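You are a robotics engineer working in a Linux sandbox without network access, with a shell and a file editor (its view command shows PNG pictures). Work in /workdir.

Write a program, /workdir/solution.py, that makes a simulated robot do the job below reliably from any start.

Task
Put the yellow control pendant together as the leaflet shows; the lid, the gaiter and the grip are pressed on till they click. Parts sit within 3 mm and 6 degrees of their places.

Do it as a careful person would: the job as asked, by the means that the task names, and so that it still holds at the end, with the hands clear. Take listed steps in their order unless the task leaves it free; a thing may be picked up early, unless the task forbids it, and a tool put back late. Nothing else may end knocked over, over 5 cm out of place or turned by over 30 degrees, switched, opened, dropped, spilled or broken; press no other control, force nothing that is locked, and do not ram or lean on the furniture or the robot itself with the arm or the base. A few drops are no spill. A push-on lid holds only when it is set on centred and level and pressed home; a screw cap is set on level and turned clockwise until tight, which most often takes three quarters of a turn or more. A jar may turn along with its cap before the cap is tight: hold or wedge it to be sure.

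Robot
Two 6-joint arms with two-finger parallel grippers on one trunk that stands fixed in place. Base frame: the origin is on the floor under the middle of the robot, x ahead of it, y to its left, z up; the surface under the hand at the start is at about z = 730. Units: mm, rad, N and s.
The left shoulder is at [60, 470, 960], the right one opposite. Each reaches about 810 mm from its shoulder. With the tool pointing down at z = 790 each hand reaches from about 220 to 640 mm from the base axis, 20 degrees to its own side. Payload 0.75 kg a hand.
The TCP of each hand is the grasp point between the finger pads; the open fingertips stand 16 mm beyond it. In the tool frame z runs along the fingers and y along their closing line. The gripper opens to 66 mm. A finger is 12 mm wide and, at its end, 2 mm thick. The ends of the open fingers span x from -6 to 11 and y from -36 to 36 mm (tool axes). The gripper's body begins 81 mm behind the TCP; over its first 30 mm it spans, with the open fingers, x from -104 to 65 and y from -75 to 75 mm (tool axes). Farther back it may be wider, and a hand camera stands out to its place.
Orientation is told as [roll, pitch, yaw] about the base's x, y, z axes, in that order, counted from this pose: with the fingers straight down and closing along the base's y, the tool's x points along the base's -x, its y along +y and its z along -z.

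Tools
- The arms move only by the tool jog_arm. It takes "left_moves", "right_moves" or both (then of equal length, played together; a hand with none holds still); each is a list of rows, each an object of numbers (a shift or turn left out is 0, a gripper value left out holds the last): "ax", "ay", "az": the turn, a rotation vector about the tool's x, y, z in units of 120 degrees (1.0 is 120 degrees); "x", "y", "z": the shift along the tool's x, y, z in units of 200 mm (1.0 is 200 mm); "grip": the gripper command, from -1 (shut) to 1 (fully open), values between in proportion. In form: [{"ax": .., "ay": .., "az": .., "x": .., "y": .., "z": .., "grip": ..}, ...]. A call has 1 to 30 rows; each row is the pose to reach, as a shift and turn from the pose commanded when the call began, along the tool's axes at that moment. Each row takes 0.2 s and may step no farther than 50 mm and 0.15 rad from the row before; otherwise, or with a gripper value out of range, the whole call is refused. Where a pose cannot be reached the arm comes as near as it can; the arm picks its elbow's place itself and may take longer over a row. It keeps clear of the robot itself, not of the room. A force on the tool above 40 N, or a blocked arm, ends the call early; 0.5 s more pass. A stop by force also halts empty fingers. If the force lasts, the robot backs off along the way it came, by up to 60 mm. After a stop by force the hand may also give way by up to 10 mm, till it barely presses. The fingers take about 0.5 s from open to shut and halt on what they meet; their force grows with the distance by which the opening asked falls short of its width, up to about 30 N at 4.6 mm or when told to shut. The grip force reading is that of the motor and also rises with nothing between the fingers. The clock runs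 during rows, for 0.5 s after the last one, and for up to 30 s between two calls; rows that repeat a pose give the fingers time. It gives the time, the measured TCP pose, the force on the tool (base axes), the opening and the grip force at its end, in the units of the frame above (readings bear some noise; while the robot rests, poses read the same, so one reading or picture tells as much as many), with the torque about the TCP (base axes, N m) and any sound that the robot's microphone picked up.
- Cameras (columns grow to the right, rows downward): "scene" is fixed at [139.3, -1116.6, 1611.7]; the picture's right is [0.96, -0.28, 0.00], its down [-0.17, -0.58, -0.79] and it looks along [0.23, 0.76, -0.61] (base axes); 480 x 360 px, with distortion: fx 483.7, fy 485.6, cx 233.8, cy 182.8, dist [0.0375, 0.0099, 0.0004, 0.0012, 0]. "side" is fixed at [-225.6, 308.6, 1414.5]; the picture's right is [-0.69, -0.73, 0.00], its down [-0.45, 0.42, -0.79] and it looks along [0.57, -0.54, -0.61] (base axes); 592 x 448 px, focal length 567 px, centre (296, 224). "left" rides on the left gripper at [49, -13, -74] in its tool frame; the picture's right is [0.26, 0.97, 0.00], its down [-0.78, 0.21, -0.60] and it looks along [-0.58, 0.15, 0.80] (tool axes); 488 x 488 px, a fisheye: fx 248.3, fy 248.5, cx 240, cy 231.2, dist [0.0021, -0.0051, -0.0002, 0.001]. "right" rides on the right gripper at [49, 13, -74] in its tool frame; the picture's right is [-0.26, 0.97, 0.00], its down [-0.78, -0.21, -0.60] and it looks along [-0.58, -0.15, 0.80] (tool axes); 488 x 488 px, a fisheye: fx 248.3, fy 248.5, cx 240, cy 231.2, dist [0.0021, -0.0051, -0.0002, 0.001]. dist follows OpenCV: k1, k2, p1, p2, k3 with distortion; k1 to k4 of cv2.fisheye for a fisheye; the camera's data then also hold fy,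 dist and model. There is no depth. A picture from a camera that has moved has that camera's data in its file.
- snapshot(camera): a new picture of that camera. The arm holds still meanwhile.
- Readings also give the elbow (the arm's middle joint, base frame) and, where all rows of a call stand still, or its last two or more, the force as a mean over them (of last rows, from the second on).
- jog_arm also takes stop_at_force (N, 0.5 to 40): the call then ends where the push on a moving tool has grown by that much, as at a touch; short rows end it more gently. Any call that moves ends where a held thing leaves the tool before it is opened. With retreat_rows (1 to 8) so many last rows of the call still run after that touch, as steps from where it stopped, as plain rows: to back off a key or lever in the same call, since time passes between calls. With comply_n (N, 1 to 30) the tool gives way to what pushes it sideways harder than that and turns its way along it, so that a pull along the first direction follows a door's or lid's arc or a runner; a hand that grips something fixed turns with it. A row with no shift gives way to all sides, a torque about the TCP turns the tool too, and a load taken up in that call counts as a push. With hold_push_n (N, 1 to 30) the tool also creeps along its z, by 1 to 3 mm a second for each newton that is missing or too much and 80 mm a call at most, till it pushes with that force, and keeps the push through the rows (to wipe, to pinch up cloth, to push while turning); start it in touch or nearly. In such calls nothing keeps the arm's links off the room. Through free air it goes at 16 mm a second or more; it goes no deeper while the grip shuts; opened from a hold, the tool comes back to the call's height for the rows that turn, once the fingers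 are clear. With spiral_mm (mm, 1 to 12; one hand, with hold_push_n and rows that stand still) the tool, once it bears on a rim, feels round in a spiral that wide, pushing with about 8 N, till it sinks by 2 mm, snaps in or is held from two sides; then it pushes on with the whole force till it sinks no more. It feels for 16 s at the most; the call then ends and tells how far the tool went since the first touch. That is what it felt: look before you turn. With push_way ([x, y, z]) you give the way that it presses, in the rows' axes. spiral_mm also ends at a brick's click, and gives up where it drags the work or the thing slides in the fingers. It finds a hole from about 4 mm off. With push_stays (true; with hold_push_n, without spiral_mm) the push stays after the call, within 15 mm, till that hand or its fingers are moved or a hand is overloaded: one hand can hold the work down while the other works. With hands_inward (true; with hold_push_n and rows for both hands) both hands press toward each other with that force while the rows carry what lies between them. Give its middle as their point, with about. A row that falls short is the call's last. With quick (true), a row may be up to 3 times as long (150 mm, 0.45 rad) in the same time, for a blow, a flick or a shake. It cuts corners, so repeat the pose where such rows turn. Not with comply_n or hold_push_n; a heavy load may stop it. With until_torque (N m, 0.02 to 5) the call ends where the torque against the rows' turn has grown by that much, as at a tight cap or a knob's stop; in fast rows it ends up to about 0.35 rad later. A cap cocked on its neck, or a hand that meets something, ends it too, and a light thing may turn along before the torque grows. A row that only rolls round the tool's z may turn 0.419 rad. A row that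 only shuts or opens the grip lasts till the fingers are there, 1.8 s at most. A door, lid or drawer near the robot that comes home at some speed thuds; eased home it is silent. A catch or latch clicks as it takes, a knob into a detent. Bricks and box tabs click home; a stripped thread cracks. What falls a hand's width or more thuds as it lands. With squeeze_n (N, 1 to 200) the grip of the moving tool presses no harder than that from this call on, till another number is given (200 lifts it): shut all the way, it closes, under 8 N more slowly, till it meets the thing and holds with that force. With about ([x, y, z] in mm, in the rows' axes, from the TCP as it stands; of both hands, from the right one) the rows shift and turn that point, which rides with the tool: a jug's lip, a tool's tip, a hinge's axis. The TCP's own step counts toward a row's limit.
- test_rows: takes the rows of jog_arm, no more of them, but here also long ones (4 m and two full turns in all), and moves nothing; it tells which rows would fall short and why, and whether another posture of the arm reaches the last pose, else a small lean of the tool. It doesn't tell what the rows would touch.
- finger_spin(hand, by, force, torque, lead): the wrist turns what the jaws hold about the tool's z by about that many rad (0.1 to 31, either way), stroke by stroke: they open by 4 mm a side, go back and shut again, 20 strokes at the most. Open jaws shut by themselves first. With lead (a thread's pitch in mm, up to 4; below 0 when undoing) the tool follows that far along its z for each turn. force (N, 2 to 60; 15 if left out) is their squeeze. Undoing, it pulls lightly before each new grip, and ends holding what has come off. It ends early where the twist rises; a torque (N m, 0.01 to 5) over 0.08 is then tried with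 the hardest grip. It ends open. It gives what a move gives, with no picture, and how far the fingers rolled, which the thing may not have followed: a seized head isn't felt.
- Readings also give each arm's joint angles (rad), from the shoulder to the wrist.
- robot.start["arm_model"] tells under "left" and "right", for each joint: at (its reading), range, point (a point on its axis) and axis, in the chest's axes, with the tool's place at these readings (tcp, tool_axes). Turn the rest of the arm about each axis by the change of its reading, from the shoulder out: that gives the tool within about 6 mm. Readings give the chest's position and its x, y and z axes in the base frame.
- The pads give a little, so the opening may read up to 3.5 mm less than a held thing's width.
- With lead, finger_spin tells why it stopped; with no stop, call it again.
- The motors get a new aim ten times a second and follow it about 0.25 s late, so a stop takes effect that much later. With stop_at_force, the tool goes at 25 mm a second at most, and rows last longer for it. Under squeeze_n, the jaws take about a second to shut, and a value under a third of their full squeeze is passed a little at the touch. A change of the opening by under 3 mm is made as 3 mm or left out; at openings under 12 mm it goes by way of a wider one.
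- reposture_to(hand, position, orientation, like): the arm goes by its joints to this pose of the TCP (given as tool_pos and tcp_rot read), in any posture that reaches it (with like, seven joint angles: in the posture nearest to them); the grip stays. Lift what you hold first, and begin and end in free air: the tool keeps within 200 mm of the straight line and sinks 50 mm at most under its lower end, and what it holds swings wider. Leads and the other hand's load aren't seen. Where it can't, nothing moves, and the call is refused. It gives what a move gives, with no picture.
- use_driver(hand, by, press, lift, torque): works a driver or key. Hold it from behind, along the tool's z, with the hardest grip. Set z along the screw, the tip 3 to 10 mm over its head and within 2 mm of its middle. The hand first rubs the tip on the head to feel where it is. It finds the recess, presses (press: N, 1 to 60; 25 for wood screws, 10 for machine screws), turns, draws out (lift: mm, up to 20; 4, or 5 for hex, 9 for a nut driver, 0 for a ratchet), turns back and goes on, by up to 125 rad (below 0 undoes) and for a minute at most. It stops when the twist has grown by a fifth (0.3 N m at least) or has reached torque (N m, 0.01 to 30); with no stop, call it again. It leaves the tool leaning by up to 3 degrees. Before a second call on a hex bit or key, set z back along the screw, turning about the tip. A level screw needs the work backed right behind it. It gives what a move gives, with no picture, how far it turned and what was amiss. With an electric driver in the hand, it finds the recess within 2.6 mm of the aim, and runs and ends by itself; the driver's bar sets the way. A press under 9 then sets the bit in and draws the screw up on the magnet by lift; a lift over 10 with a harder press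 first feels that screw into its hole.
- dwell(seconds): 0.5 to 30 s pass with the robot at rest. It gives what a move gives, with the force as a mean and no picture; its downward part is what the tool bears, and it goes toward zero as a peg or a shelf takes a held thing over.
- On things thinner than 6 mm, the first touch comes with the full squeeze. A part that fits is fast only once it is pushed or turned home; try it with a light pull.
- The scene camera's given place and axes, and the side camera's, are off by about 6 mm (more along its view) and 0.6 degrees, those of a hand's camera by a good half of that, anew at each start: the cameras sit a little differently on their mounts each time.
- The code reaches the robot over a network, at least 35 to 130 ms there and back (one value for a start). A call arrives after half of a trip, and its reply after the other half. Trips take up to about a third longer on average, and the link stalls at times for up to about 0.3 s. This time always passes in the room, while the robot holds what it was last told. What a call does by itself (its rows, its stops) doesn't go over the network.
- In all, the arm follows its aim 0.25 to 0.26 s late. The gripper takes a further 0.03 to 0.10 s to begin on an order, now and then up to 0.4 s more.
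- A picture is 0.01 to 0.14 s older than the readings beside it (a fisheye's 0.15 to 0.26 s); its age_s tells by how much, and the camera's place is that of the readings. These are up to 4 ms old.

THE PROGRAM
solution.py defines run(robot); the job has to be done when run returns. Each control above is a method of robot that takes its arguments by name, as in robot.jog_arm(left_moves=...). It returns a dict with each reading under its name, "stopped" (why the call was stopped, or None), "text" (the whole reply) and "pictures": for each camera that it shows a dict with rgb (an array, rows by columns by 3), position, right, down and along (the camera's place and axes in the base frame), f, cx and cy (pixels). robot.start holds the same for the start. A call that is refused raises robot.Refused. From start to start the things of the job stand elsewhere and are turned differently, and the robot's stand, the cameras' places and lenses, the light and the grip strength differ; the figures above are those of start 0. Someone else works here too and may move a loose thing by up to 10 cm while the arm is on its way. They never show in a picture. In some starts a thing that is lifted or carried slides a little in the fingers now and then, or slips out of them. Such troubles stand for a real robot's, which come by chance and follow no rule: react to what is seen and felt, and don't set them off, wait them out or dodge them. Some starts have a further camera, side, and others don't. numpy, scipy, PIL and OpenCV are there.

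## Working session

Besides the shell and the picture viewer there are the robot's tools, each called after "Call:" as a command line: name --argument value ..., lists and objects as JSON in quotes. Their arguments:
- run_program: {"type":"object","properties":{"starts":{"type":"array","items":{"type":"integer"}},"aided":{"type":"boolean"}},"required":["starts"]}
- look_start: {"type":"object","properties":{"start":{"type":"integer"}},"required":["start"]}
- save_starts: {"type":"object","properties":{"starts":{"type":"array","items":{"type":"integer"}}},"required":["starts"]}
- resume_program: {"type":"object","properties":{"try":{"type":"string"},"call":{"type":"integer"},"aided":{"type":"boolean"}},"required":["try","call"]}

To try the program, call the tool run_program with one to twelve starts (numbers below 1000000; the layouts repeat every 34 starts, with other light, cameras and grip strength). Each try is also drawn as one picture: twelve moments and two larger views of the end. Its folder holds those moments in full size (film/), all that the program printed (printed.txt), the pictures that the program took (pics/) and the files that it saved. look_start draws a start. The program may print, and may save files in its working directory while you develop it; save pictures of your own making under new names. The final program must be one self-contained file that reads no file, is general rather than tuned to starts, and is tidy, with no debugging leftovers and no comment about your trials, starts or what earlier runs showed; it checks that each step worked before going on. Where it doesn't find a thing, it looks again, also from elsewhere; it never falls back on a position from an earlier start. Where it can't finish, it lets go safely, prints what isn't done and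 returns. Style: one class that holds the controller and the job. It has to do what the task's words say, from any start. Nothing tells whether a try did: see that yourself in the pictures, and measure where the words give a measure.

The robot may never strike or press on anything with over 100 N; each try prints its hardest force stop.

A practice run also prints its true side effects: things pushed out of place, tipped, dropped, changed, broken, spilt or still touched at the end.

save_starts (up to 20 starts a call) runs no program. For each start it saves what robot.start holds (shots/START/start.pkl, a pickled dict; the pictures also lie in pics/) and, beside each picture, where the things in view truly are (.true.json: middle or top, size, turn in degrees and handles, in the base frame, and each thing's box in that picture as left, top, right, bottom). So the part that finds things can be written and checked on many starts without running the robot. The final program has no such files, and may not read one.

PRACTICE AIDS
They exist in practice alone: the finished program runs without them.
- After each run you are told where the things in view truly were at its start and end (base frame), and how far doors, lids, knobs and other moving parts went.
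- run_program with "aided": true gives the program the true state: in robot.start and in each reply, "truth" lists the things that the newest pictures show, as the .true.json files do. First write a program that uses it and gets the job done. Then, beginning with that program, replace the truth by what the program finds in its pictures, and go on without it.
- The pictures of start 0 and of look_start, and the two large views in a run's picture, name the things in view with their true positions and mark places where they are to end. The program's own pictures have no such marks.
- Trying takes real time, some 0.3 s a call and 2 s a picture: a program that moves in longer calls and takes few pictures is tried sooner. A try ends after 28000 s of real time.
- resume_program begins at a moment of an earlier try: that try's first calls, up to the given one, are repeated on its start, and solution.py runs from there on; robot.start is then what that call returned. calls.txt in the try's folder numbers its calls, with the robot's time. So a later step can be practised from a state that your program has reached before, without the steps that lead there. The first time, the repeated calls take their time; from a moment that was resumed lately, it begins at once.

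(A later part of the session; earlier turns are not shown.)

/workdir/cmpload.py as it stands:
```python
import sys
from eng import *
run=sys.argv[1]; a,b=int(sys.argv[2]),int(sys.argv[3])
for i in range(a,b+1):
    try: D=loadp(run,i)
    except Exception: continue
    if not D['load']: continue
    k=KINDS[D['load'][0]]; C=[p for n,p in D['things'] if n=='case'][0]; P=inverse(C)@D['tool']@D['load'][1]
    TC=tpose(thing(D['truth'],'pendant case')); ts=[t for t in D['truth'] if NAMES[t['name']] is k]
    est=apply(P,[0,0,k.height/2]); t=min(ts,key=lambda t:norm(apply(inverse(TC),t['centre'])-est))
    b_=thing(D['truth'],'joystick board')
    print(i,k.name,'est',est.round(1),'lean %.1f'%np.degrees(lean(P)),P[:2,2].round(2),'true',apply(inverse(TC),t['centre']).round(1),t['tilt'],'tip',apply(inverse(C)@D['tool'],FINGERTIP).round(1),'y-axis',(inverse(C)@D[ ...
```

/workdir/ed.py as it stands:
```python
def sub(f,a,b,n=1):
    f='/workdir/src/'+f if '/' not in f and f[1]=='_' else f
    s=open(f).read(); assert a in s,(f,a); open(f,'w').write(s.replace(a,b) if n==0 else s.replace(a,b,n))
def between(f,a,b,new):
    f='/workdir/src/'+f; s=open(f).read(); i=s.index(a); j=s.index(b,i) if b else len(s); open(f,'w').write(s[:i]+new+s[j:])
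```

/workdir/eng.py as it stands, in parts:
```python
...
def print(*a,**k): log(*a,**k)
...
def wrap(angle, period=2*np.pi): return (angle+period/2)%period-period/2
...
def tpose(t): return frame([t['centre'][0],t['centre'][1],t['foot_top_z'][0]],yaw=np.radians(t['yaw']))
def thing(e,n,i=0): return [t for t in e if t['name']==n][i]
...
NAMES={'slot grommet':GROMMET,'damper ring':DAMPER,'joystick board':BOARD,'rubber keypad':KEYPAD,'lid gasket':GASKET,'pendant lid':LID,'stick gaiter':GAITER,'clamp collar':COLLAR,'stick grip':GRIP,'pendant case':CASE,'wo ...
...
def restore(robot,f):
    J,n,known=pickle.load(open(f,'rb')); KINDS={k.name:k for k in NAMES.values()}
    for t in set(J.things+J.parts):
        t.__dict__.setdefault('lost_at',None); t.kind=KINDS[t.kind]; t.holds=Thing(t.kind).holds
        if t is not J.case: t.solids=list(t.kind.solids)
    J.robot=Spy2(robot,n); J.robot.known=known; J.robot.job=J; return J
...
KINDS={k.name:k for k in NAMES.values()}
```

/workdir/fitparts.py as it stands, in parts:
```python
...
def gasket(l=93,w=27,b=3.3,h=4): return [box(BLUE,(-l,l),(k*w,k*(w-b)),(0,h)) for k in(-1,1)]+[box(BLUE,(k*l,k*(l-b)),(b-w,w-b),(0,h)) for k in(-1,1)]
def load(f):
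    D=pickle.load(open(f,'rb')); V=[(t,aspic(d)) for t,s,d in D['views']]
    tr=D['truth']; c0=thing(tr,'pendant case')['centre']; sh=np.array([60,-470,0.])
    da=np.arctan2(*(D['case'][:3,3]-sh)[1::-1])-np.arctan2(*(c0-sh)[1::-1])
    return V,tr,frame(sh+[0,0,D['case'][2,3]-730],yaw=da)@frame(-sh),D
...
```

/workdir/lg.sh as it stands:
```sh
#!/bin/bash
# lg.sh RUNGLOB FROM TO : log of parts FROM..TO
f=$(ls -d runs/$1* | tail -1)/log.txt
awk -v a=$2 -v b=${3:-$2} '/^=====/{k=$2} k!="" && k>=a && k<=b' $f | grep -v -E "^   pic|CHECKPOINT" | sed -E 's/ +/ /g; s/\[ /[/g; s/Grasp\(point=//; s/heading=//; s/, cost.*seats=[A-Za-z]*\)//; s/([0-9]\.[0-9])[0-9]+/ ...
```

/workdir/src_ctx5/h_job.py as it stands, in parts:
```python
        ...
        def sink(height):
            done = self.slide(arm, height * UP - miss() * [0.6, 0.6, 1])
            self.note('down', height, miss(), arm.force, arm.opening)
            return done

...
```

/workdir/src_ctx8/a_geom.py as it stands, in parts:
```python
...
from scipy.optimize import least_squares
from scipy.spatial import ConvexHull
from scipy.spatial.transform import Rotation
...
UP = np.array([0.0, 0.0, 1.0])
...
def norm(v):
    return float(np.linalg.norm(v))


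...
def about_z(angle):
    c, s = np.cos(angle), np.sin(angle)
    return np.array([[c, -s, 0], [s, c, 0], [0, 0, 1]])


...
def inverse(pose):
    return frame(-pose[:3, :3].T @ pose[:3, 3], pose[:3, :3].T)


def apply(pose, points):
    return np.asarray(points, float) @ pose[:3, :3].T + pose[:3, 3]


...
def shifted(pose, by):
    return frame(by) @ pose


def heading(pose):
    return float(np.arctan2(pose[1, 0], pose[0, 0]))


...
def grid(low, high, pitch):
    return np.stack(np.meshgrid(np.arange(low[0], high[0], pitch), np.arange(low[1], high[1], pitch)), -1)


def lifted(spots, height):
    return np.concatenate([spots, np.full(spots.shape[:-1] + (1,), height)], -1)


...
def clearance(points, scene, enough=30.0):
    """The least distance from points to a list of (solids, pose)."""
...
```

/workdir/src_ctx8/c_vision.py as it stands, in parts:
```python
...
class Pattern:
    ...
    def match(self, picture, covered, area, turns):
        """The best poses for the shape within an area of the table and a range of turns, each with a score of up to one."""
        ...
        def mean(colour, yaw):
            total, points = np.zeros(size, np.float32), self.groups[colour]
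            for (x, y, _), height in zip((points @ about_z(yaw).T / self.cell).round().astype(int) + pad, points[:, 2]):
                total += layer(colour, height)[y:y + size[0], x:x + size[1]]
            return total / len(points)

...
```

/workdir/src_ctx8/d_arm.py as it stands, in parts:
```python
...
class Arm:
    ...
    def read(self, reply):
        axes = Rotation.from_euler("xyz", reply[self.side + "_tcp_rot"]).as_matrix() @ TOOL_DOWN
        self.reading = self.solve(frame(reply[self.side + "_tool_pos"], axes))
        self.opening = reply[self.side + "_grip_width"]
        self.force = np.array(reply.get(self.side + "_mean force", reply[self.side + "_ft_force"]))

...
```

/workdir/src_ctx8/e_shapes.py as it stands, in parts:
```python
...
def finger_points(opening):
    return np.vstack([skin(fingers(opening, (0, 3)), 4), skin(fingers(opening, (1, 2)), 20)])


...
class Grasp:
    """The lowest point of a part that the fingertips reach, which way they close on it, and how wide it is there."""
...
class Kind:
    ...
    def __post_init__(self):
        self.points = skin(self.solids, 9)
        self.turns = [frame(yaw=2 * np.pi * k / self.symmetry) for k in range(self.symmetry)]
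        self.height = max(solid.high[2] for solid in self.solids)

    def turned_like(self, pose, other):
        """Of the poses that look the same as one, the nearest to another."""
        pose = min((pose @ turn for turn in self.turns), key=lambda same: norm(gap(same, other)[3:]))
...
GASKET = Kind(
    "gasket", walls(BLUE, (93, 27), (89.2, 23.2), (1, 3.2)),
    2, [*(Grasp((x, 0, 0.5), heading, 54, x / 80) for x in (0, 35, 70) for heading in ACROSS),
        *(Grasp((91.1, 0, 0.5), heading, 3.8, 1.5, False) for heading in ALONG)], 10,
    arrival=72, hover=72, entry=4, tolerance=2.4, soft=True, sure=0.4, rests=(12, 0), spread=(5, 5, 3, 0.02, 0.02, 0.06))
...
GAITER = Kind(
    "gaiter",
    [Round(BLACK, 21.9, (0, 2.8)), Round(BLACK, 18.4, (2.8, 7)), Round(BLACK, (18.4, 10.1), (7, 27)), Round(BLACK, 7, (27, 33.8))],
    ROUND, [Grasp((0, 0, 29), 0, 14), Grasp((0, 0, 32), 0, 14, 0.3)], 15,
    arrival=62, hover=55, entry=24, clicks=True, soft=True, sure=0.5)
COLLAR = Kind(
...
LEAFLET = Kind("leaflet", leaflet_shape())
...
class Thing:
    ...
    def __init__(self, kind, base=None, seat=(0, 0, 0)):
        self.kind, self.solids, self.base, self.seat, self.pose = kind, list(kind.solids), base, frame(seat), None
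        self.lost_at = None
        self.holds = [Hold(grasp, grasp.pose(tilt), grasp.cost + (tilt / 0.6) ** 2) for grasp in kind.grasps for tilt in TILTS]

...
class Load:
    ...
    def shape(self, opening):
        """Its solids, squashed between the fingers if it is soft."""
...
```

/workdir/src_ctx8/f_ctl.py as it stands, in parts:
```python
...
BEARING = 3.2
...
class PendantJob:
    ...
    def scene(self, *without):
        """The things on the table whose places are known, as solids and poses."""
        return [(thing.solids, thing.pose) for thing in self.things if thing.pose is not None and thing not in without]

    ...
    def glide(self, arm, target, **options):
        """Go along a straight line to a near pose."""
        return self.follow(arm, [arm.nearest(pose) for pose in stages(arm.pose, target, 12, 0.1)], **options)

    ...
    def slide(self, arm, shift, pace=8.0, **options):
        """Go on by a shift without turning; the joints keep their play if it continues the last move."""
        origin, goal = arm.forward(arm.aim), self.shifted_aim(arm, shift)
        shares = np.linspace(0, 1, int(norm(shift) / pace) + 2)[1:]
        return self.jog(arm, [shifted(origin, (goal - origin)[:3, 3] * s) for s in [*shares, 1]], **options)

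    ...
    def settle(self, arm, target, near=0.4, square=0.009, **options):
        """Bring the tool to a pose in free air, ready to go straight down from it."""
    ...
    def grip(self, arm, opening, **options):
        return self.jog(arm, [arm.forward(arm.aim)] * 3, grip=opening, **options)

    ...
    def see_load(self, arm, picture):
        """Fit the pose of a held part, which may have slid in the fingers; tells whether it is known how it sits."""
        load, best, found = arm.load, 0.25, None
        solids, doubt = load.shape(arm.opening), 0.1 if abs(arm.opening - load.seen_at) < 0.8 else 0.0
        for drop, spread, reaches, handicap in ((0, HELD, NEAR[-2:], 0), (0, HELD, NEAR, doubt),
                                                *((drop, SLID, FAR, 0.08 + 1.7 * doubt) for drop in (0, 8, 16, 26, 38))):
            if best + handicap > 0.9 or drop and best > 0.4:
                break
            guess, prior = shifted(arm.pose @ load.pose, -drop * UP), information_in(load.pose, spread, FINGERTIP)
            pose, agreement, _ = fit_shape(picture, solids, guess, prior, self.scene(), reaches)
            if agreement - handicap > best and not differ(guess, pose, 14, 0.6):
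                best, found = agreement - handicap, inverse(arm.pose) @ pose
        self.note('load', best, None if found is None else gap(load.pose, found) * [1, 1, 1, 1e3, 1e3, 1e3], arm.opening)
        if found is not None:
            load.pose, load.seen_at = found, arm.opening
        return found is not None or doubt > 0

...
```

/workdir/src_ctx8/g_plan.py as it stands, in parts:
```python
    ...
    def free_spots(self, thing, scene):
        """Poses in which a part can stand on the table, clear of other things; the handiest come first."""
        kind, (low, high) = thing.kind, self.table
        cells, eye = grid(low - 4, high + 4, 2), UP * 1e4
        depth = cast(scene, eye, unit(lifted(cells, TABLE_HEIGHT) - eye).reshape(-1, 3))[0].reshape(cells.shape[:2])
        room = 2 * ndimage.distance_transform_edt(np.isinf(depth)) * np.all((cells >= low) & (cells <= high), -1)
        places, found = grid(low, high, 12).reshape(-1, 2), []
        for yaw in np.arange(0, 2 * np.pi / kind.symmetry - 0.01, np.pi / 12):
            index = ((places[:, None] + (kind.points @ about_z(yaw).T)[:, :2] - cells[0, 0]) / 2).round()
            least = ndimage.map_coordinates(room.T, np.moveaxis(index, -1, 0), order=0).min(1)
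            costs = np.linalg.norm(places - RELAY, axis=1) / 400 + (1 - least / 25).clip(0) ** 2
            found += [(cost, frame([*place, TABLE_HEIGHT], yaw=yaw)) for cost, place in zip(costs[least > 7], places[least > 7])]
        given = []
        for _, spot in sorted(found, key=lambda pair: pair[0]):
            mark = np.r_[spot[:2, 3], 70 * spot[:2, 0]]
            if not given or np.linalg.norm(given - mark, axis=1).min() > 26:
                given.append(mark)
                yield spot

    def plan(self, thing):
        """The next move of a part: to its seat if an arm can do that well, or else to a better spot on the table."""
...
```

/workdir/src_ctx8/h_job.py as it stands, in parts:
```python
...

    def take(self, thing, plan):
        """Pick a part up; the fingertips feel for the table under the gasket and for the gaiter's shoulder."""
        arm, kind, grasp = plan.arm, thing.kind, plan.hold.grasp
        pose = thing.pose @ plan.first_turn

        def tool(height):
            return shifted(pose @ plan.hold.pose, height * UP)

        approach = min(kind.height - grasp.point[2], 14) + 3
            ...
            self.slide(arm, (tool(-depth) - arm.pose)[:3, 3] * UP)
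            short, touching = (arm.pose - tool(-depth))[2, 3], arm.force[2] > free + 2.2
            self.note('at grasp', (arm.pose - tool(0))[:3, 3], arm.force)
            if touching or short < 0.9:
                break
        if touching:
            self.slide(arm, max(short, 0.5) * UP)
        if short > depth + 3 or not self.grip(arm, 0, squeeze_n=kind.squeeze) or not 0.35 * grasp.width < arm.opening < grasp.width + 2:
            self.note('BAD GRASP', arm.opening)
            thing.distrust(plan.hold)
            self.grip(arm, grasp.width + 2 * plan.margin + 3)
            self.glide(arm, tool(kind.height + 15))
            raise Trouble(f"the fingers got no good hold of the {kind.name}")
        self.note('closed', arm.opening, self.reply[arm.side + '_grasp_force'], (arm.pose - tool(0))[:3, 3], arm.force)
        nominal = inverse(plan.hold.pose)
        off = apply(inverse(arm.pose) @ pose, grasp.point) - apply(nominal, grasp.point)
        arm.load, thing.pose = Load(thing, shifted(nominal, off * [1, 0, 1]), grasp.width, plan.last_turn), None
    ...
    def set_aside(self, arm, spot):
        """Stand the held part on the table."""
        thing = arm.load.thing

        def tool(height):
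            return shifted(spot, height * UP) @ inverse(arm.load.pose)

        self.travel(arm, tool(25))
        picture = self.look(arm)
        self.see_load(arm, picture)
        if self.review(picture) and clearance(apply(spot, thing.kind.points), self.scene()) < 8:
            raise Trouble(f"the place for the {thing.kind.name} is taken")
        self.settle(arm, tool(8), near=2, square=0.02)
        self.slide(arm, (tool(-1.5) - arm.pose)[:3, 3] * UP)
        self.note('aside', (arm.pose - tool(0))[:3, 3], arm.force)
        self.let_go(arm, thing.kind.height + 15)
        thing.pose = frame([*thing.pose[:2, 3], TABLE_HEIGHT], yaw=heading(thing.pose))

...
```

```bash
cd /workdir && cat > loadstat.py <<'E'
import sys
from eng import *
from collections import defaultdict
for run in sorted(glob.glob('runs/'+sys.argv[1]+'*')):
    run=os.path.basename(run); S=defaultdict(list)
    for f in sorted(glob.glob(f'runs/{run}/p[0-9]*.pkl')):
        D=pickle.load(open(f,'rb'))
        if not D['load'] or D['side']!='right': continue
        k=KINDS[D['load'][0]]; C=[p for n,p in D['things'] if n=='case'][0]; P=inverse(C)@D['tool']@D['load'][1]
        TC=tpose(thing(D['truth'],'pendant case')); ts=[t for t in D['truth'] if NAMES[t['name']] is k]
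        est=apply(P,np.mean([np.min([s.low for s in k.solids],0),np.max([s.high for s in k.solids],0)],0)); t=min(ts,key=lambda t:norm(apply(inverse(TC),t['centre'])-est))
        if abs(est[0])<100 and abs(est[1])<15: S[k.name].append(np.r_[est-apply(inverse(TC),t['centre']),D['opening']])
    print(run,' | '.join('%s %d %s %.1f'%(n[-7:],len(v),np.median(v,0)[:3].round(1),v[-1][3]) for n,v in S.items()))
E
python loadstat.py 035 | sed -E 's/ +/ /g'; ./lg.sh 035_start121 8 8 | grep -v -E "travel|locate case|\] step|wiggle|down" | head -24;  ./lg.sh 035_start118 5 5 | grep -v -E "travel|locate case" | head -60
```

```text
035_start118 grommet 7 [ 0.8 -0.8 -0.4] 13.3 | er ring 6 [ 0.5 -0.8 -0.8] 15.5 | k board 3 [ 0.3 -0.1 1. ] 20.7 | keypad 25 [-3.4 -0.3 0.2] 14.4 | gasket 4 [1. 0. 0.4] 53.3 | lid 2 [-0.2 0.6 4.1] 53.6 | gaiter 3 [-0.3 -0.2 -0.9] 12.2 | collar 3 [-0. 0.1 2.5] 50.3 | grip 3 [ 0.8 -0.7 -2.2] 23.7
035_start119 grommet 6 [-0.6 0.1 -0.8] 13.5 | er ring 6 [-0.5 0.5 -1. ] 15.3 | k board 3 [-1.1 0.1 0.3] 21.0 | keypad 3 [-1. -0.5 -1.6] 14.4
035_start120 grommet 9 [-0.3 -2. -2.1] 13.3 | er ring 6 [ 0.2 0.2 -1.7] 15.6 | k board 3 [-0.1 -0.1 1.2] 20.7 | keypad 3 [ 0.4 -0.8 -1. ] 14.6 | gasket 4 [1.5 0.2 0.6] 53.4 | lid 2 [0.7 0.3 3.3] 53.4 | gaiter 52 [ 0.3 -2.7 4.3] 12.2
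035_start121 grommet 6 [-0.2 -0.7 -0.4] 13.4 | er ring 8 [ 0.3 -0.3 0.2] 14.6 | k board 4 [-0.4 0.5 1. ] 21.0 | keypad 3 [-0.1 -0.5 -2.1] 14.6 | gasket 5 [ 0.1 -0.3 0.5] 53.2 | lid 2 [0.1 0.3 3.2] 53.5 | gaiter 44 [1.7 0.1 4.9] 12.0 | collar 5 [0. 0.4 4.9] 48.7 | grip 3 [-0.3 -1.7 -2.3] 22.4
035_start122 grommet 10 [-0.8 -1.5 -0.8] 13.4 | er ring 6 [ 1. -0.1 -0.6] 14.6 | k board 3 [-0.2 -0.1 1.2] 21.0 | keypad 3 [ 1. -0.6 -1.2] 14.6
035_start123 grommet 7 [-0.1 -0.7 -0.8] 13.6 | er ring 6 [-0.3 0. 0.3] 14.5 | k board 3 [-0.2 0.8 0.2] 20.9 | keypad 3 [ 0.1 -0.5 -1.4] 14.5 | gasket 4 [-0.8 0.3 0.4] 53.4 | lid 2 [-0.4 -0. 4.8] 53.1 | gaiter 3 [-1.6 0.2 0.1] 12.8 | collar 3 [ 1. -0.9 2.2] 48.7 | grip 3 [ 0.7 -0.7 -2.2] 23.2
===== 8 gaiter cpu 85
[974.9] PLAN gaiter right -0.2 (0, 0, 29), 0, width=14 0 None
[982.4] locate gaiter 0.7 0.7 [-0.5 1.2 0.0 -0.0 -0.0 58.3]
 STOP 546 stopped in row 2 (right hand): the held thing left the tool; the commanded pose is now the measured one
[995.1] at grasp [-0.5 0.0 0.3] [-0.6 -0.1 3.4]
[996.0] at grasp [-0.1 0.3 -2.0] [0. 0.2 1.1]
 STOP 549 stopped in row 2 (right hand): the force on the tool passed its limit at 40 N (the readings are from after the stop); the commanded pose is 
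[997.6] BAD GRASP 12.6
[1000.6] TROUBLE the fingers got no good hold of the gaiter TRUE [-308.6 205.1 -51.9] yaw -7 tilt 0 at [354.0, -446.0, 747.0]
[1000.6] PLAN gaiter right 0.0 (0, 0, 32), 0, width=14 0 None
 MOVED stick gaiter [354.0, -446.0, 747.0] 170.0 0 -> [357.0, -446.0, 747.0] 164.0 0
[1006.2] locate gaiter 0.8 0.8 [0.9 -0.7 0.0 -0.0 -0.0 -62.5]
 WIDTH 555 right 35.6 -> 29.7 0.1 t 1008.8
[1019.3] at grasp [0.6 0.5 -1.4] [0.8 0.4 0.3]
[1020.9] closed 12.6 15.1 [0.3 1.7 -0.5] [-0.4 0. 8.7 ]
[1022.2] load 0.8 [0.5 2.7 8.0 -56.7 -2.2 0.6] 12.3
[1026.5] load 0.9 [0.0 0.0 0.3 -2.6 0.0 -0.8] 12.3
[1040.5] load 0.9 [0. -0.0 0.1 -3.1 0.1 -0.2] 12.3
[1055.0] lined up [-0.4 -0.3 54.9] [-1.2 3.5 2.7]
[1081.4] load 0.9 [-0.1 -0.2 0.1 -7.8 1.2 -0.0] 12.3
[1087.7] load 0.9 [-0.0 -0.0 0.0 -2.2 0.4 -0.6 ] 12.3
[1094.0] load 0.7 [-0.1 -0.7 -0.2 -25.4 0.6 0.4 ] 12.6
[1100.3] load 0.7 [-0.1 -0.0 -0.1 -4.4 0.6 0.0] 12.6
[1106.7] load 0.9 [0.1 0.7 0.2 16.9 -0.5 -1.2] 12.3
===== 5 keypad cpu 54
[541.1] PLAN keypad right 0.0 (12, 0, 15.5), 1.5, width=16 10.0 None
[553.2] locate keypad 0.7 0.7 [-0.8 0.2 0.3 -0.5 0.3 -5.9]
[561.5] at grasp [0.4 -0.4 -1.5] [0.5 0.2 1. ]
[563.6] closed 14.4 12.5 [-0.8 -1.9 -2.8] [0. -0.2 1.0]
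[565.0] load 0.8 [-0.3 0.1 -0.1 -0.4 15.5 -2.4] 14.4
[572.6] load 0.6 [-0.1 -0.1 -0.2 -0.6 7.2 3.1] 14.4
[580.8] load 0.4 [-3.1 -0.0 1.1 0.4 64.4 2.2] 14.4
[586.7] lined up [-0.0 0.2 7.8] [0.9 -4.0 0.0]
[587.8] down 6 [0.9 1.1 5.9] [0.6 -1.2 0.8] 14.4
[588.7] step 0 [-1.1 -1.2 6.0] [-0.9 -1.3 0. ] 14.4 [9.1 -5.8 0.3]
[589.7] step 0 [-0.6 -0.7 4.6 ] [-0.6 -1. 1.3] 14.4 [8.1 -3.8 -0.7]
[590.7] step 0 [-0.3 -0.6 4.4] [-0.4 -0.3 0.6] 14.4 [8.1 -1.8 1.0]
[591.7] step 0 [0.9 0.5 4.1] [0.3 -1.5 0.8] 14.4 [4.0 5.1 0.4]
[592.7] step 0 [-0.1 0.1 4.1] [-0.6 -1.2 1.6] 14.4 [5.0 1.1 2.8]
[593.7] step 1.1 [-0.1 0.2 4.0] [-1.5 -1.2 0.9] 14.4 [5.1 0.1 2.8]
[594.7] step 1.1 [0.2 0.6 3.8 ] [0. -1. 0.8] 14.4 [4.0 3.1 2.6]
[595.7] step 0 [0.3 1.0 3.3] [0.8 0.1 0.5] 14.4 [2.0 3.1 2.6]
[596.7] step 1.1 [0.2 0.8 2.7] [0.2 1.2 0.6] 14.4 [0.0 3.1 2.6]
[597.7] step 1.1 [-0.3 -0.8 1.7] [1.2 0.5 -0.2] 14.4 [5. 3.1 -0.3]
[598.6] step 1.1 [-0.3 -0.9 1.6] [-0.3 -0.9 5.4] 14.4 [7.0 3.2 -0.3]
[604.8] wiggle 1 [-0.0 -0.6 1.5] [-1.4 -1.6 5.8] 14.4
[604.8] load 0.4 [0.1 -0.2 0.2 -1.2 -6.1 0.7 ] 14.4
[611.3] wiggle 2 [-0.1 -0.6 1.8 ] [-1.5 -1.4 4.2] 14.4
[612.2] step 0.7 [-0.1 -0.5 1.6] [-1.4 -1.7 8.1] 14.4 [-1.1 3.4 4.0]
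[612.2] load 0.5 [0.0 -0.0 0.2 0.0 -0.3 4.8] 14.4
[618.7] wiggle 3 [0.3 0.3 1.9] [-1.5 -2.6 4.7] 14.4
[618.7] load 0.2 None 14.4
[625.3] wiggle 4 [-0.0 -0.0 1.7] [-1.2 -3. 7.9] 14.4
[625.3] load 0.4 [-3.2 0.4 1.4 -0.5 67.5 -14.5] 14.4
[631.9] wiggle 5 [-0.3 -3.0 2.2] [-4.6 -3.9 6.2] 14.4
[631.9] load 0.6 [-0.3 -0.1 0.7 -0.9 14.2 -0.9] 14.4
[639.1] load 0.3 [-0.9 0.2 0.1 -0.6 17.1 -2.1] 14.4
[654.8] lined up [1.2 0.6 8.3] [2.9 -1.0 -2.0]
[655.8] down 6 [1.7 1.0 7.6 ] [0.9 0.7 4.1] 14.4
[661.9] wiggle 1 [-2.2 -1.7 3.6] [0.1 -0.3 0.2] 14.4
[663.0] step 0 [-2.1 -1.6 3.4] [-1.3 -2. 2. ] 14.4 [7.3 -9.6 5.9]
[663.9] step 1.1 [-1.0 0.2 3.3 ] [-2.5 -2.1 4.7] 14.4 [-0.9 -2.9 0.0]
[663.9] load 0.3 [0.0 0.0 0.1 0.0 5.9 2.5] 14.4
[670.6] wiggle 2 [0.0 1.1 2.7] [-2.1 -0.9 2.1] 14.4
[671.6] step 1.1 [0.0 0.9 2.8] [-1.1 -0.9 2.7] 14.4 [6.7 4.1 -5.4]
[672.6] step 1.1 [-0.0 0.9 2.9] [0. 0.4 5.2] 14.4 [9.8 7.3 -0.4]
[672.6] load 0.3 [0.8 0.3 0.9 0.3 42.4 -5.2] 14.4
[679.3] wiggle 3 [0.3 -1.9 3.1] [-1.4 -0.6 8.5] 14.4
[679.3] load 0.4 [1.5 -0.1 -0.9 1.0 -50.3 2.6] 14.4
[685.8] wiggle 4 [0.6 -0.0 2.0] [-0.2 -1.5 4.2] 14.4
[686.7] step 0.7 [0.9 -0.2 2.1] [-0.6 -0.4 6.8] 14.4 [9.9 3.1 2.1]
[686.7] load 0.3 [0.1 0.1 -0.3 0.8 -2.3 -2.5] 14.4
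[693.4] wiggle 5 [0.3 -0.4 -0.1] [1.7 -0.4 4. ] 14.4
[694.4] step 0.7 [0.3 -0.4 -0.1] [0.9 -0.5 2.5] 14.4 [8.6 2.3 4.6]
[695.4] step 1.1 [0.3 -0.3 -0.2] [1. -0.8 4.2] 14.4 [8.6 2.3 4.6]
[695.4] load 0.3 [-2.6 0.7 5.6 2.9 -74. -6.6] 14.4
[695.4] end [-0.4 -2.9 5.4]
[714.6] load 0.5 [-0.2 -0.1 0.2 0.2 11.4 0.5] 14.4
[722.8] lined up [0.0 0.2 7.0] [3.0 2.8 -4.4]
[729.0] wiggle 1 [0.5 1.0 6.5] [-5.4 -4.4 15.6] 14.4
[729.0] load 0.2 None 14.4
[735.6] wiggle 2 [0.2 1.7 6.3] [-3.8 -5.7 15.6] 14.4
[735.6] load 0.2 None 14.4
[742.2] wiggle 3 [0.5 1.9 5.8] [-2.3 -1.3 11.4] 14.4
```

```bash
cd /workdir && cat > slips.py <<'E'
import glob,re,sys
for f in sorted(glob.glob('runs/%s*/log.txt'%sys.argv[1])):
    L=open(f).read().splitlines(); t0=0
    for i,l in enumerate(L):
        m=re.match(r'\[([\d.]+)\] (closed|SLIP)(.*)',l)
        if m and m[2]=='closed': t0=float(m[1])
        elif m:
            mv=[x for x in L[i:i+40] if 'MOVED' in x][:1]
            print(f[5:17],'%.1f'%(float(m[1])-t0),re.sub(' +',' ',m[3]),mv and mv[0].split('->')[1])
E
python slips.py 0; ls runs | cut -c1-3 | uniq -c | tail -14 | tr '\n' ' '
```

```text
029_start105 7.5  gasket [ 396.37 -125.68 806.21]  [380.0, -225.0, 765.0] 80.0 0
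031_start107 4.1  slot grommet [272.87 -79.67 837.53]  [248.0, -87.0, 739.0] -71.0 0
031_start108 4.9  slot grommet [344.78 -48.15 839.93] []
031_start110 1.5  joystick board [472.29 155.54 796.6 ]  [439.0, 189.0, 767.0] -122.0 0
033_start114 41.1  gaiter [ 414.34 -207.77 858.69]  [420.0, -195.0, 801.0] -107.0 0
035_start119 1.6  gasket [402.9 -4.24 774.87]  [398.0, 0.0, 732.0] -89.0 0
035_start119 1.5  gasket [405.6 -2.33 779.81]  [398.0, 0.0, 732.0] -89.0 0
035_start119 1.5  gasket [399.62 -3.39 778.55] []
035_start119 2.7  gasket [400.38 -4.6 779.01] []
035_start120 4.3  gasket [487.04 -56.79 882.79]  [410.0, 104.0, 740.0] -86.0 13
035_start120 13.5  gasket [ 533.77 -280.89 770.07]  [443.0, -273.0, 732.0] 0.0 0
035_start120 3.9  gasket [ 471.29 -239.45 894.47]  [444.0, -269.0, 732.0] -4.0 0
035_start120 5.0  lid [ 427.6 -150.64 863.29]  [422.0, -78.0, 745.0] -103.0 3
035_start120 238.1  gaiter [ 513.42 -135.43 827.94] []
      2 022       1 023       1 024       1 025       1 026       6 027       1 028       1 029       1 030       6 031       1 032       6 033       1 034       6 035 
```

```bash
cd /workdir && cat > slides.py <<'E'
# true in-hand shifts between pictures of one hold (tool frame), from truth and the tool's pose
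import sys
from eng import *
for run in sorted(glob.glob('runs/'+sys.argv[1]+'*')):
    run=os.path.basename(run); last=None
    for f in sorted(glob.glob(f'runs/{run}/p[0-9]*.pkl')):
        D=pickle.load(open(f,'rb'))
        if not D['load']: last=None; continue
        k=KINDS[D['load'][0]]; C=[p for n,p in D['things'] if n=='case'][0]
        TC=tpose(thing(D['truth'],'pendant case')); ts=[t for t in D['truth'] if NAMES[t['name']] is k]
        if abs(wrap(heading(TC)-heading(C)))>1: continue
        tool=TC@inverse(C)@D['tool']; t=min(ts,key=lambda t:norm(tool[:3,3]-t['centre']))
        rel=apply(inverse(tool),t['centre']); yaw=wrap(t['yaw']-np.degrees(heading(tool)),360)
        if last is not None and (norm(rel-last[0])>3.5 or abs(t['tilt']-last[1])>4): print(run,f[-7:-4],D['side'],k.name,(rel-last[0]).round(1),'tilt',last[1],t['tilt'],'yaw %.0f'%wrap(yaw-last[2],360),'z %.0f'%t['centre'][2],last[3],D['opening'])
        last=rel,t['tilt'],yaw,D['opening']
E
python slides.py '03[135]' | sed -E 's/ +/ /g'
```

```text
031_start106 035 right damper ring [ 1.7 -3.4 -0.1] tilt 0 0 yaw -0 z 798 14.3 14.3
031_start106 048 left joystick board [ 4.6 0.6 -0.6] tilt 8 1 yaw 0 z 791 20.9 20.9
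031_start106 092 right lid [ 0.2 0.1 -4.1] tilt 1 1 yaw 0 z 781 53.4 53.6
031_start106 098 right lid [ -2.1 0.2 -24.9] tilt 0 14 yaw 1 z 800 53.4 48.3
031_start106 105 right lid [-0.9 0.6 -4.6] tilt 0 1 yaw -1 z 782 53.4 53.4
031_start106 112 right lid [-0.1 -0.3 -8.1] tilt 0 3 yaw 0 z 785 53.4 53.4
031_start107 050 left joystick board [-5.1 -3.2 -2. ] tilt 7 1 yaw 0 z 785 20.9 20.9
031_start107 071 right keypad [ 0.7 0.4 -0.6] tilt 10 15 yaw -1 z 764 14.4 14.4
031_start108 049 right damper ring [ 6.3 2. -8.4] tilt 0 34 yaw -5 z 773 14.5 14.2
031_start109 023 right slot grommet [-9. -3.3 -0.7] tilt 0 1 yaw 0 z 799 13.5 13.5
031_start109 029 right slot grommet [-11. 6.2 -1.9] tilt 1 0 yaw 0 z 801 13.5 13.5
031_start109 030 right slot grommet [ 3.9 -1.2 1.7] tilt 0 1 yaw -0 z 790 13.5 13.5
031_start109 037 right damper ring [-5.3 1.3 -0.8] tilt 1 3 yaw 0 z 797 14.2 14.2
031_start109 043 right damper ring [ 1.1 4.9 -0.2] tilt 0 1 yaw 1 z 794 14.1 14.1
031_start109 058 right keypad [ 2. -3.2 -2.2] tilt 1 2 yaw -0 z 856 14.4 14.4
031_start109 079 right lid [-3. -3.9 1.5] tilt 0 1 yaw 1 z 851 53.4 53.4
031_start109 092 right collar [ 1.2 5.2 -0.9] tilt 1 2 yaw -0 z 848 50.0 50.0
031_start110 055 left joystick board [-4.5 1.3 -0.1] tilt 1 2 yaw 0 z 787 20.9 20.9
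031_start111 043 right damper ring [ 0.8 -0.1 -1.5] tilt 1 12 yaw -13 z 772 14.6 14.6
031_start111 062 left gasket [ 1.9 -3.1 -1.5] tilt 0 0 yaw 0 z 754 25.2 25.2
033_start112 045 right damper ring [-2.6 3.3 -2.9] tilt 1 0 yaw 1 z 784 14.0 14.0
033_start112 052 left joystick board [ 1.2 0.8 -1.1] tilt 7 1 yaw 1 z 790 20.9 20.9
033_start112 062 right keypad [3.3 2.8 4.8] tilt 3 1 yaw 1 z 780 14.4 14.4
033_start112 063 right keypad [-2.6 -2.4 -3.7] tilt 1 1 yaw -0 z 768 14.4 14.4
033_start112 074 left gasket [ 2.6 3.8 -2.8] tilt 0 1 yaw -0 z 755 2.9 2.9
033_start113 055 right damper ring [-0.1 -0.1 -0.2] tilt 4 9 yaw 1 z 771 13.5 14.3
033_start113 065 right joystick board [1.9 1.6 2.8] tilt 0 1 yaw 0 z 830 21.1 21.1
033_start114 041 right damper ring [-0.6 0.6 -0.4] tilt 0 5 yaw 2 z 768 14.8 15.6
033_start114 054 left joystick board [ 1.6 1.6 -1.5] tilt 8 0 yaw -0 z 789 20.9 20.9
033_start114 074 right gasket [2.2 2.1 3.1] tilt 0 0 yaw -0 z 846 25.5 25.5
033_start114 107 right lid [-1.8 2.4 3.4] tilt 0 1 yaw -1 z 846 53.6 53.6
033_start114 114 right gaiter [-0. 0.5 1.2] tilt 0 5 yaw 0 z 888 13.3 13.3
033_start116 104 right gaiter [ 2.3 2.9 -0.9] tilt 0 0 yaw -1 z 865 12.2 12.2
033_start116 116 right grip [ 0.5 -0.8 0.8] tilt 0 23 yaw 2 z 861 21.8 21.8
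033_start117 052 right damper ring [-0.9 0.2 -0.5] tilt 5 15 yaw 2 z 777 14.4 14.4
033_start117 053 right damper ring [ 0.1 -0.2 -0.1] tilt 15 22 yaw -1 z 773 14.4 15.6
033_start117 054 right damper ring [ 0.1 0.7 -1.1] tilt 22 4 yaw -2 z 785 15.6 15.6
033_start117 059 left joystick board [-0.7 -1.7 0.1] tilt 7 0 yaw -0 z 790 20.9 20.9
035_start118 058 left joystick board [ 0.3 2.5 -0.6] tilt 5 0 yaw -0 z 791 20.7 20.7
035_start119 058 right keypad [-0.7 -2.9 -3. ] tilt 0 1 yaw 1 z 854 14.4 14.4
035_start120 030 right slot grommet [ 2.3 -4.9 0.4] tilt 1 0 yaw 0 z 803 13.3 13.3
035_start120 038 right damper ring [-1.4 -4. 1.7] tilt 1 1 yaw -0 z 798 14.6 14.6
035_start120 046 right damper ring [-1.4 -4.5 1.2] tilt 1 1 yaw 0 z 798 15.0 15.0
035_start120 052 left joystick board [-4. 4.9 1. ] tilt 0 1 yaw -1 z 792 21.1 21.1
035_start120 095 right lid [ 0.8 -1.1 0.4] tilt 7 1 yaw 0 z 761 25.8 25.8
035_start120 123 right gaiter [-0.4 0.9 -0.7] tilt 0 5 yaw 0 z 850 12.2 12.2
035_start121 052 right damper ring [-1.3 0.4 0.5] tilt 1 9 yaw -12 z 770 14.3 14.6
035_start121 053 right damper ring [ 0.5 -0.1 -0.9] tilt 9 2 yaw -0 z 783 14.6 14.6
035_start121 093 left lid [ 1.7 -1.6 -2.8] tilt 1 1 yaw 1 z 766 53.2 53.2
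035_start121 122 right gaiter [-0.4 0.6 -0. ] tilt 1 6 yaw -0 z 849 12.3 12.3
035_start121 153 right collar [4.4 1.2 2.3] tilt 1 45 yaw 11 z 845 48.7 48.7
035_start121 154 right collar [-0.2 -0.7 0.3] tilt 45 30 yaw -6 z 811 48.7 48.7
035_start121 155 right collar [-1.4 0.2 -2.7] tilt 30 7 yaw -5 z 793 48.7 48.7
035_start121 163 right grip [-1. 0.4 -2.2] tilt 5 0 yaw -10 z 832 23.5 22.4
035_start122 032 right slot grommet [ 0.9 -3.6 -0.5] tilt 1 1 yaw -1 z 797 13.4 13.4
035_start122 033 right slot grommet [ 1.8 0.7 -3.9] tilt 1 1 yaw -0 z 792 13.4 13.4
035_start122 042 right damper ring [2.1 2.1 2.8] tilt 0 1 yaw -0 z 783 14.7 14.7
035_start122 049 right damper ring [-0.5 -2.7 3.8] tilt 0 1 yaw -0 z 762 14.2 14.2
035_start122 058 left joystick board [-5.1 12.4 0.8] tilt 0 1 yaw -0 z 786 21.0 21.0
035_start122 061 right joystick board [ 3.8 -2.5 2. ] tilt 0 1 yaw 0 z 832 21.0 21.0
035_start122 069 right keypad [-3.1 -2.9 -1.6] tilt 0 1 yaw -1 z 852 14.6 14.6
```

```bash
cd /workdir && ls shots | head -40 | tr '\n' ' '; python - <<'E'
import cv2,glob,numpy as np
ims=[]
for s in range(0,34):
    f=glob.glob(f'shots/{s}/pics/*scene.png')
    if f:
        im=cv2.imread(f[0])[40:300,20:460]; im=cv2.resize(im,(330,195),interpolation=cv2.INTER_AREA); cv2.putText(im,str(s),(3,14),0,.5,(0,255,255),1); ims.append(im)
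print(len(ims))
ims=ims[14:34]
while len(ims)%4: ims.append(ims[0]*0)
cv2.imwrite('v/a.png',np.vstack([np.hstack(ims[i:i+4]) for i in range(0,len(ims),4)]))
E
```

```text
0 1 10 11 12 13 14 15 16 17 18 19 2 20 21 22 23 24 25 26 27 28 29 3 30 31 32 33 4 5 6 7 8 9 34
```

View /workdir/v/a.png

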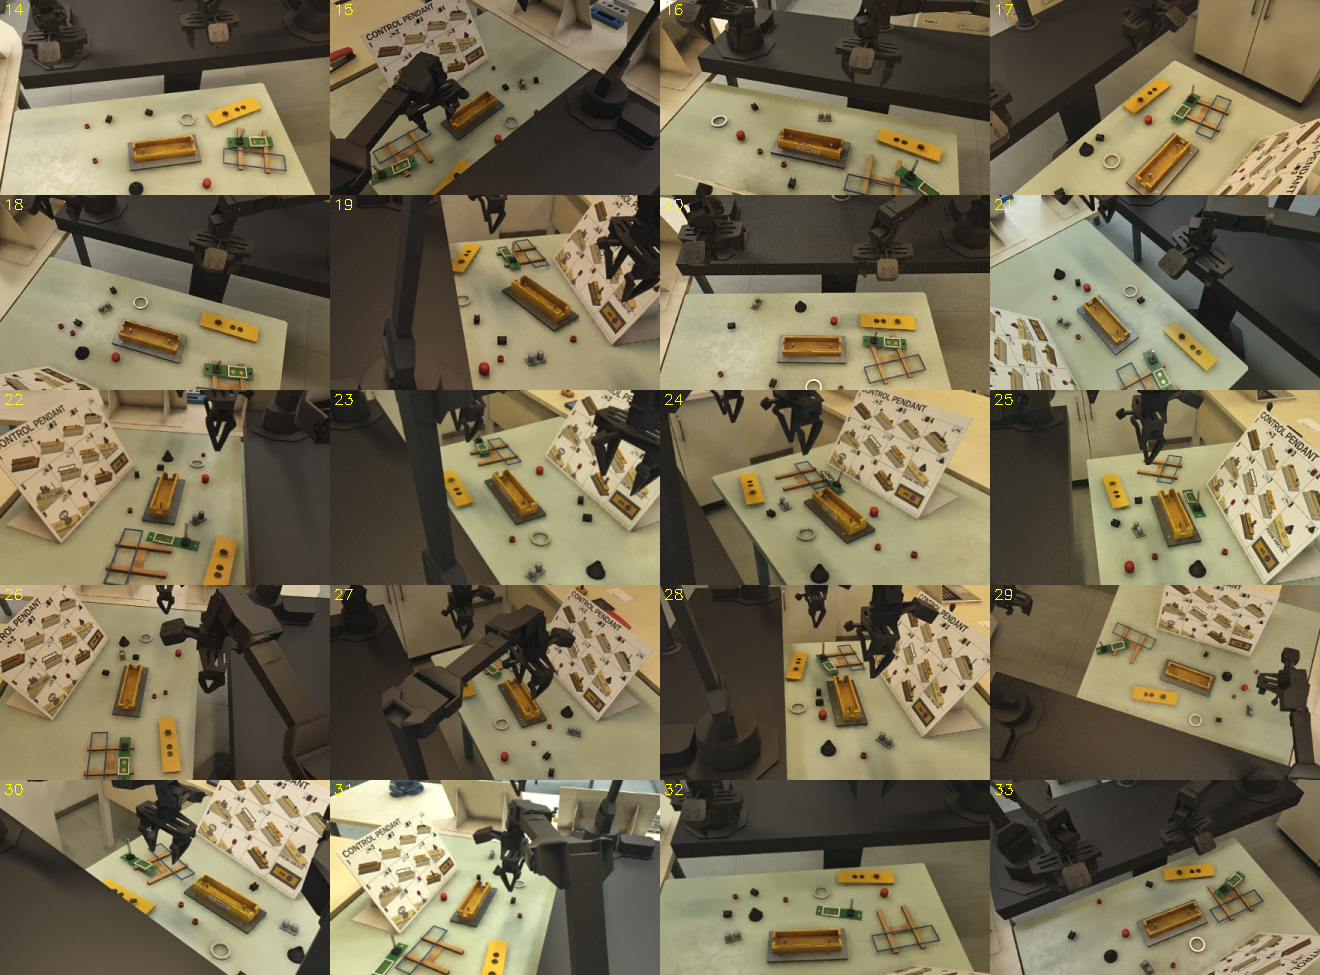

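```bash
cd /workdir
python - <<'E'
from ed import *
# filled footprint
sub('e_shapes.py','''        self.height = max(solid.high[2] for solid in self.solids)
''','''        self.height = max(solid.high[2] for solid in self.solids)
        inner = lifted(grid(self.points.min(0), self.points.max(0), 9).reshape(-1, 2), self.height / 2)
        self.bulk = np.vstack([self.points, inner[Delaunay(self.points[:, :2]).find_simplex(inner[:, :2]) >= 0]])
''')
sub('a_geom.py','import ConvexHull','import ConvexHull, Delaunay')
sub('g_plan.py','(kind.points @ about_z(yaw).T)','(kind.bulk @ about_z(yaw).T)')
sub('h_job.py','clearance(apply(spot, thing.kind.points), self.scene()) < 8','clearance(apply(spot, thing.kind.bulk), self.scene()) < 8')
sub('e_shapes.py','''[Grasp((0, 0, 29), 0, 14), Grasp((0, 0, 32), 0, 14, 0.3)], 15,
    arrival=62, hover=55, entry=24, clicks=True, soft=True, sure=0.5)''','''[Grasp((0, 0, 29.6), 0, 14)], 15,
    arrival=62, hover=55, entry=24, clicks=True, sure=0.5)''')
sub('f_ctl.py','''        load, best, found = arm.load, 0.25, None
        solids, doubt = load.shape(arm.opening), 0.1 if abs(arm.opening - load.seen_at) < 0.8 else 0.0
''','''        load, found = arm.load, None
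        solids, (best, doubt) = load.shape(arm.opening), (0.55, 0.1) if abs(arm.opening - load.seen_at) < 0.8 else (0.25, 0)
''')
sub('f_ctl.py','''            if best + handicap > 0.9 or drop and best > 0.4:''','''            if best + handicap > 0.9 or drop and found is not None and best > 0.4:''')
between('h_job.py','    def take(self','            self.note(\'BAD GRASP','''    def touch(self, arm, expected):
        """Go down till the fingertips bear on something at about some pose; gives by how much higher that is."""
        free = max(arm.force[2], 0)
        for stride in ((arm.pose - expected)[2, 3], 1.5, 1.5, 1.5, 1.5, 1.5):
            self.slide(arm, -stride * UP)
            self.note('touch', (arm.pose - expected)[:3, 3], arm.force)
            if arm.force[2] > free + BEARING:
                break
        return (arm.pose - expected)[2, 3]

    def take(self, thing, plan):
        """Pick a part up; the fingertips first feel for the gaiter's top and for the table under the gasket."""
        arm, kind, grasp = plan.arm, thing.kind, plan.hold.grasp
        pose, top = thing.pose @ plan.first_turn, kind.height - grasp.point[2]

        def tool(height):
            return shifted(pose @ plan.hold.pose, height * UP)

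        if kind is GAITER:
            self.glide(arm, tool(top + 11), grip=5)
            self.settle(arm, tool(top + 5), near=1.2, square=0.02)
            pose = shifted(pose, self.touch(arm, tool(top)) * UP)
            self.glide(arm, tool(top + 7))
        self.glide(arm, tool(min(top, 14) + 9), grip=grasp.width + 2 * plan.margin)
        self.settle(arm, tool(min(top, 14) + 3), near=1.2, square=0.02)
        if kind is GASKET and apply(pose, grasp.point)[2] < TABLE_HEIGHT + 2.5:
            short = self.touch(arm, tool(-0.5))
            pose = shifted(pose, short * UP)
            self.slide(arm, 1.5 * UP)
        else:
            short = self.sink(arm, tool(-0.4 if kind is not GASKET else -3 if plan.spot is not None else -0.4 - 1.5 * thing.misses))
        if short > 4.5 or not self.grip(arm, 0, squeeze_n=kind.squeeze) or not 0.35 * grasp.width < arm.opening < grasp.width + 2:
            thing.misses += 1
''')
sub('h_job.py','''    def touch(self''','''    def sink(self, arm, target):
        """Go straight down to a pose, and ease off if something is in the way; gives the distance that is left."""
        free = arm.force[2]
        for _ in range(2):
            self.slide(arm, (target - arm.pose)[:3, 3] * UP)
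            short = (arm.pose - target)[2, 3]
            self.note('at grasp', (arm.pose - target)[:3, 3], arm.force)
            if arm.force[2] > free + 2.2:
                self.slide(arm, max(short, 0.5) * UP)
                break
            if short < 0.9:
                break
        return short

    def touch(self''')
sub('e_shapes.py','self.lost_at = None','self.lost_at, self.misses = None, 0')
sub('h_job.py','''        self.slide(arm, (tool(-1.5) - arm.pose)[:3, 3] * UP)
''','''        lowest = min(TABLE_HEIGHT, apply(tool(0), finger_points(round(arm.opening)))[:, 2].min() + 1)
        self.slide(arm, (tool(TABLE_HEIGHT - lowest - 1.5) - arm.pose)[:3, 3] * UP)
''')
sub('/workdir/eng.py',"t.__dict__.setdefault('lost_at',None);","t.__dict__.setdefault('lost_at',None); t.__dict__.setdefault('misses',0);")
E
python -c "import eng; print(len(eng.GASKET.bulk), len(eng.GASKET.points), len(eng.LEAFLET.bulk))"; ./lg.sh 035_start121 9 10 | grep -v -E "travel|locate case|\] step" | head -60;  ./lg.sh 035_start120 8 8 | tail -22
```

```text
398 272 1879
===== 9 collar cpu 104
[1564.2] PLAN collar right 0.4 (0, 0, 2), 0, width=50.5 19.0 None
[1569.3] locate collar 0.4 0.4 [3.2 -3.5 -0.0 -0.8 -0.3 -5.4]
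[1577.8] at grasp [0.4 0.0 -0.6] [-1.4 -1.8 1.7]
[1579.7] closed 48.7 14.3 [0.7 1.9 -1.0] [-0.4 -1.5 0.7]
[1581.1] load 0.4 [0.1 -0.4 -0.2 22.0 -0.7 -1.0] 48.7
[1585.5] load 0.2 None 48.7
[1596.6] load 0.2 None 48.7
[1609.3] lined up [0.3 0.3 24.7] [5.5 -2.7 -3.9]
[1610.5] down 13 [0.1 2.5 14.2] [-0.5 1.1 2.3] 48.7
[1611.5] down 7 [0.6 2.3 9.8] [0.2 -0.8 4.1] 48.7
[1617.7] wiggle 1 [-0.8 -1.3 4.2] [0.5 1.9 0.9] 48.7
[1619.6] load 0.2 None 48.7
[1626.3] wiggle 2 [0.3 -0.2 2.4] [-3.1 -2. 5.5] 48.7
[1626.3] load 0.3 [-0.1 -0.3 -0.0 93.8 0.8 0.9] 48.7
[1632.8] wiggle 3 [0.2 0.0 1.2] [-1.5 -2.9 3.6] 48.7
[1633.8] load 0.4 [0.0 -0.3 0.2 -20.6 0.3 0.4] 48.7
[1633.8] end [0.1 0.4 1.5]
[1638.6] SEAT collar 1 0.7 [-0.0 0.0 0.0 -2.4 -2.0 -0. ] 0.1 TRUE [-0.2 -0.3 1.2] yaw 0 tilt 0 at [397.0, -78.0, 791.0]
===== 10 grip cpu 110
[1638.6] PLAN grip right -0.2 (0, 0, 7.5), 0, width=25 10.0 None
[1644.5] locate grip 0.9 0.9 [-0.8 -1.9 0.0 0.0 0.1 46.2 ]
[1652.9] at grasp [0.5 0.7 -1.9] [-0.3 -0.4 1.5]
[1654.7] closed 21.8 16.1 [0.5 1.2 -2.3] [-0.3 -1.8 3.3]
[1656.1] load 0.9 [-0.1 1.0 1.4 31.2 0.9 1.6] 21.8
 WIDTH 902 right 21.8 -> 22.7 18.7 t 1662.8
[1662.8] load 0.8 [-0.0 0.6 0.3 31.2 0.2 0.1] 22.7
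 WIDTH 904 right 22.7 -> 23.5 18.3 t 1665.1
[1682.7] load 0.9 [-0.0 -0.1 -0.0 -3.2 0.1 0.2] 23.5
[1686.3] lined up [0.0 0.2 16.9 ] [0.4 4.7 0.6]
[1705.7] press 12 [-0.1 -0.0 -1.2] [-2.0 0.1 3.0] [0.7 -1.6 16.1] 23.2
 SOUND 934 heard: snap
 WIDTH 934 right 23.2 -> 22.4 26.1 t 1707.3
[1707.3] press 20 [-0.3 -0.6 -4.0] [1.3 3.3 7.0] [1.7 0.9 18.2] 22.4
[1708.7] eased [-0.4 -0.4 -3.9] [-0.5 -0.9 2.4]
[1708.7] load 0.8 [0.1 2.2 3.6 104.5 -0.1 -1.2] 22.4
[1708.7] end [-0.6 -0.7 0.2]
[1713.1] SEAT grip 1 0.9 [-0.5 -1.0 -0.3 -5.6 3.4 -0.0] 1.2 TRUE [-0.6 -0.5 0.5] yaw 5 tilt 0 at [397.0, -78.0, 832.0]
The pendant is put together.
[1557.5] travel left [520.2 147.2 933.9] 1 30.0
[1560.5] travel left [303.3 130.2 933.9] 1 30.0
[1563.0] travel left [330. 300. 950.] 1 30.0
[1565.5] travel right [278.1 -142.1 937.7] 1 30.0
[1567.9] travel right [507.6 -151.7 934.3] 1 30.0
[1570.4] travel right [519.7 -434.8 937.7] 1 30.0
[1573.3] travel right [271.3 -416.7 937.7] 1 30.0
[1576.1] find gaiter 0.0 err [-326. -32. -54.] yaw 6 tilt 0/0
[1576.1] travel right [330. -330. 950.] 1 30.0
[1580.2] travel left [404.3 224.7 933.9] 1 30.0
[1582.4] travel left [546.9 71.9 919.5] 1 30.0
[1585.1] travel left [223.9 22.4 933.9] 1 30.0
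[1588.3] travel left [330. 300. 950.] 1 30.0
[1591.4] travel right [428.7 -53.5 937.7] 1 30.0
[1594.8] travel right [602.5 -301.9 936.0] 1 30.0
[1597.8] travel right [416.0 -544.7 937.7] 1 30.0
[1600.7] travel right [238.7 -283.5 937.7] 1 30.0
[1604.0] travel right [424.1 -294.7 937.7] 1 30.0
[1606.3] find gaiter 0.1 err [-236. 28. -54.] yaw -2 tilt 0/0
[1606.3] TROUBLE the gaiter was not found TRUE [-1. 1.4 2.1] yaw 1 tilt 0 at [498.0, -143.0, 801.0]
Stopped: the gaiter does not go into its seat, the gaiter slipped out of the fingers, the gaiter was not found. Not fitted: gaiter, collar, grip
[1606.3] travel right [330. -330. 950.] 1 30.0
```

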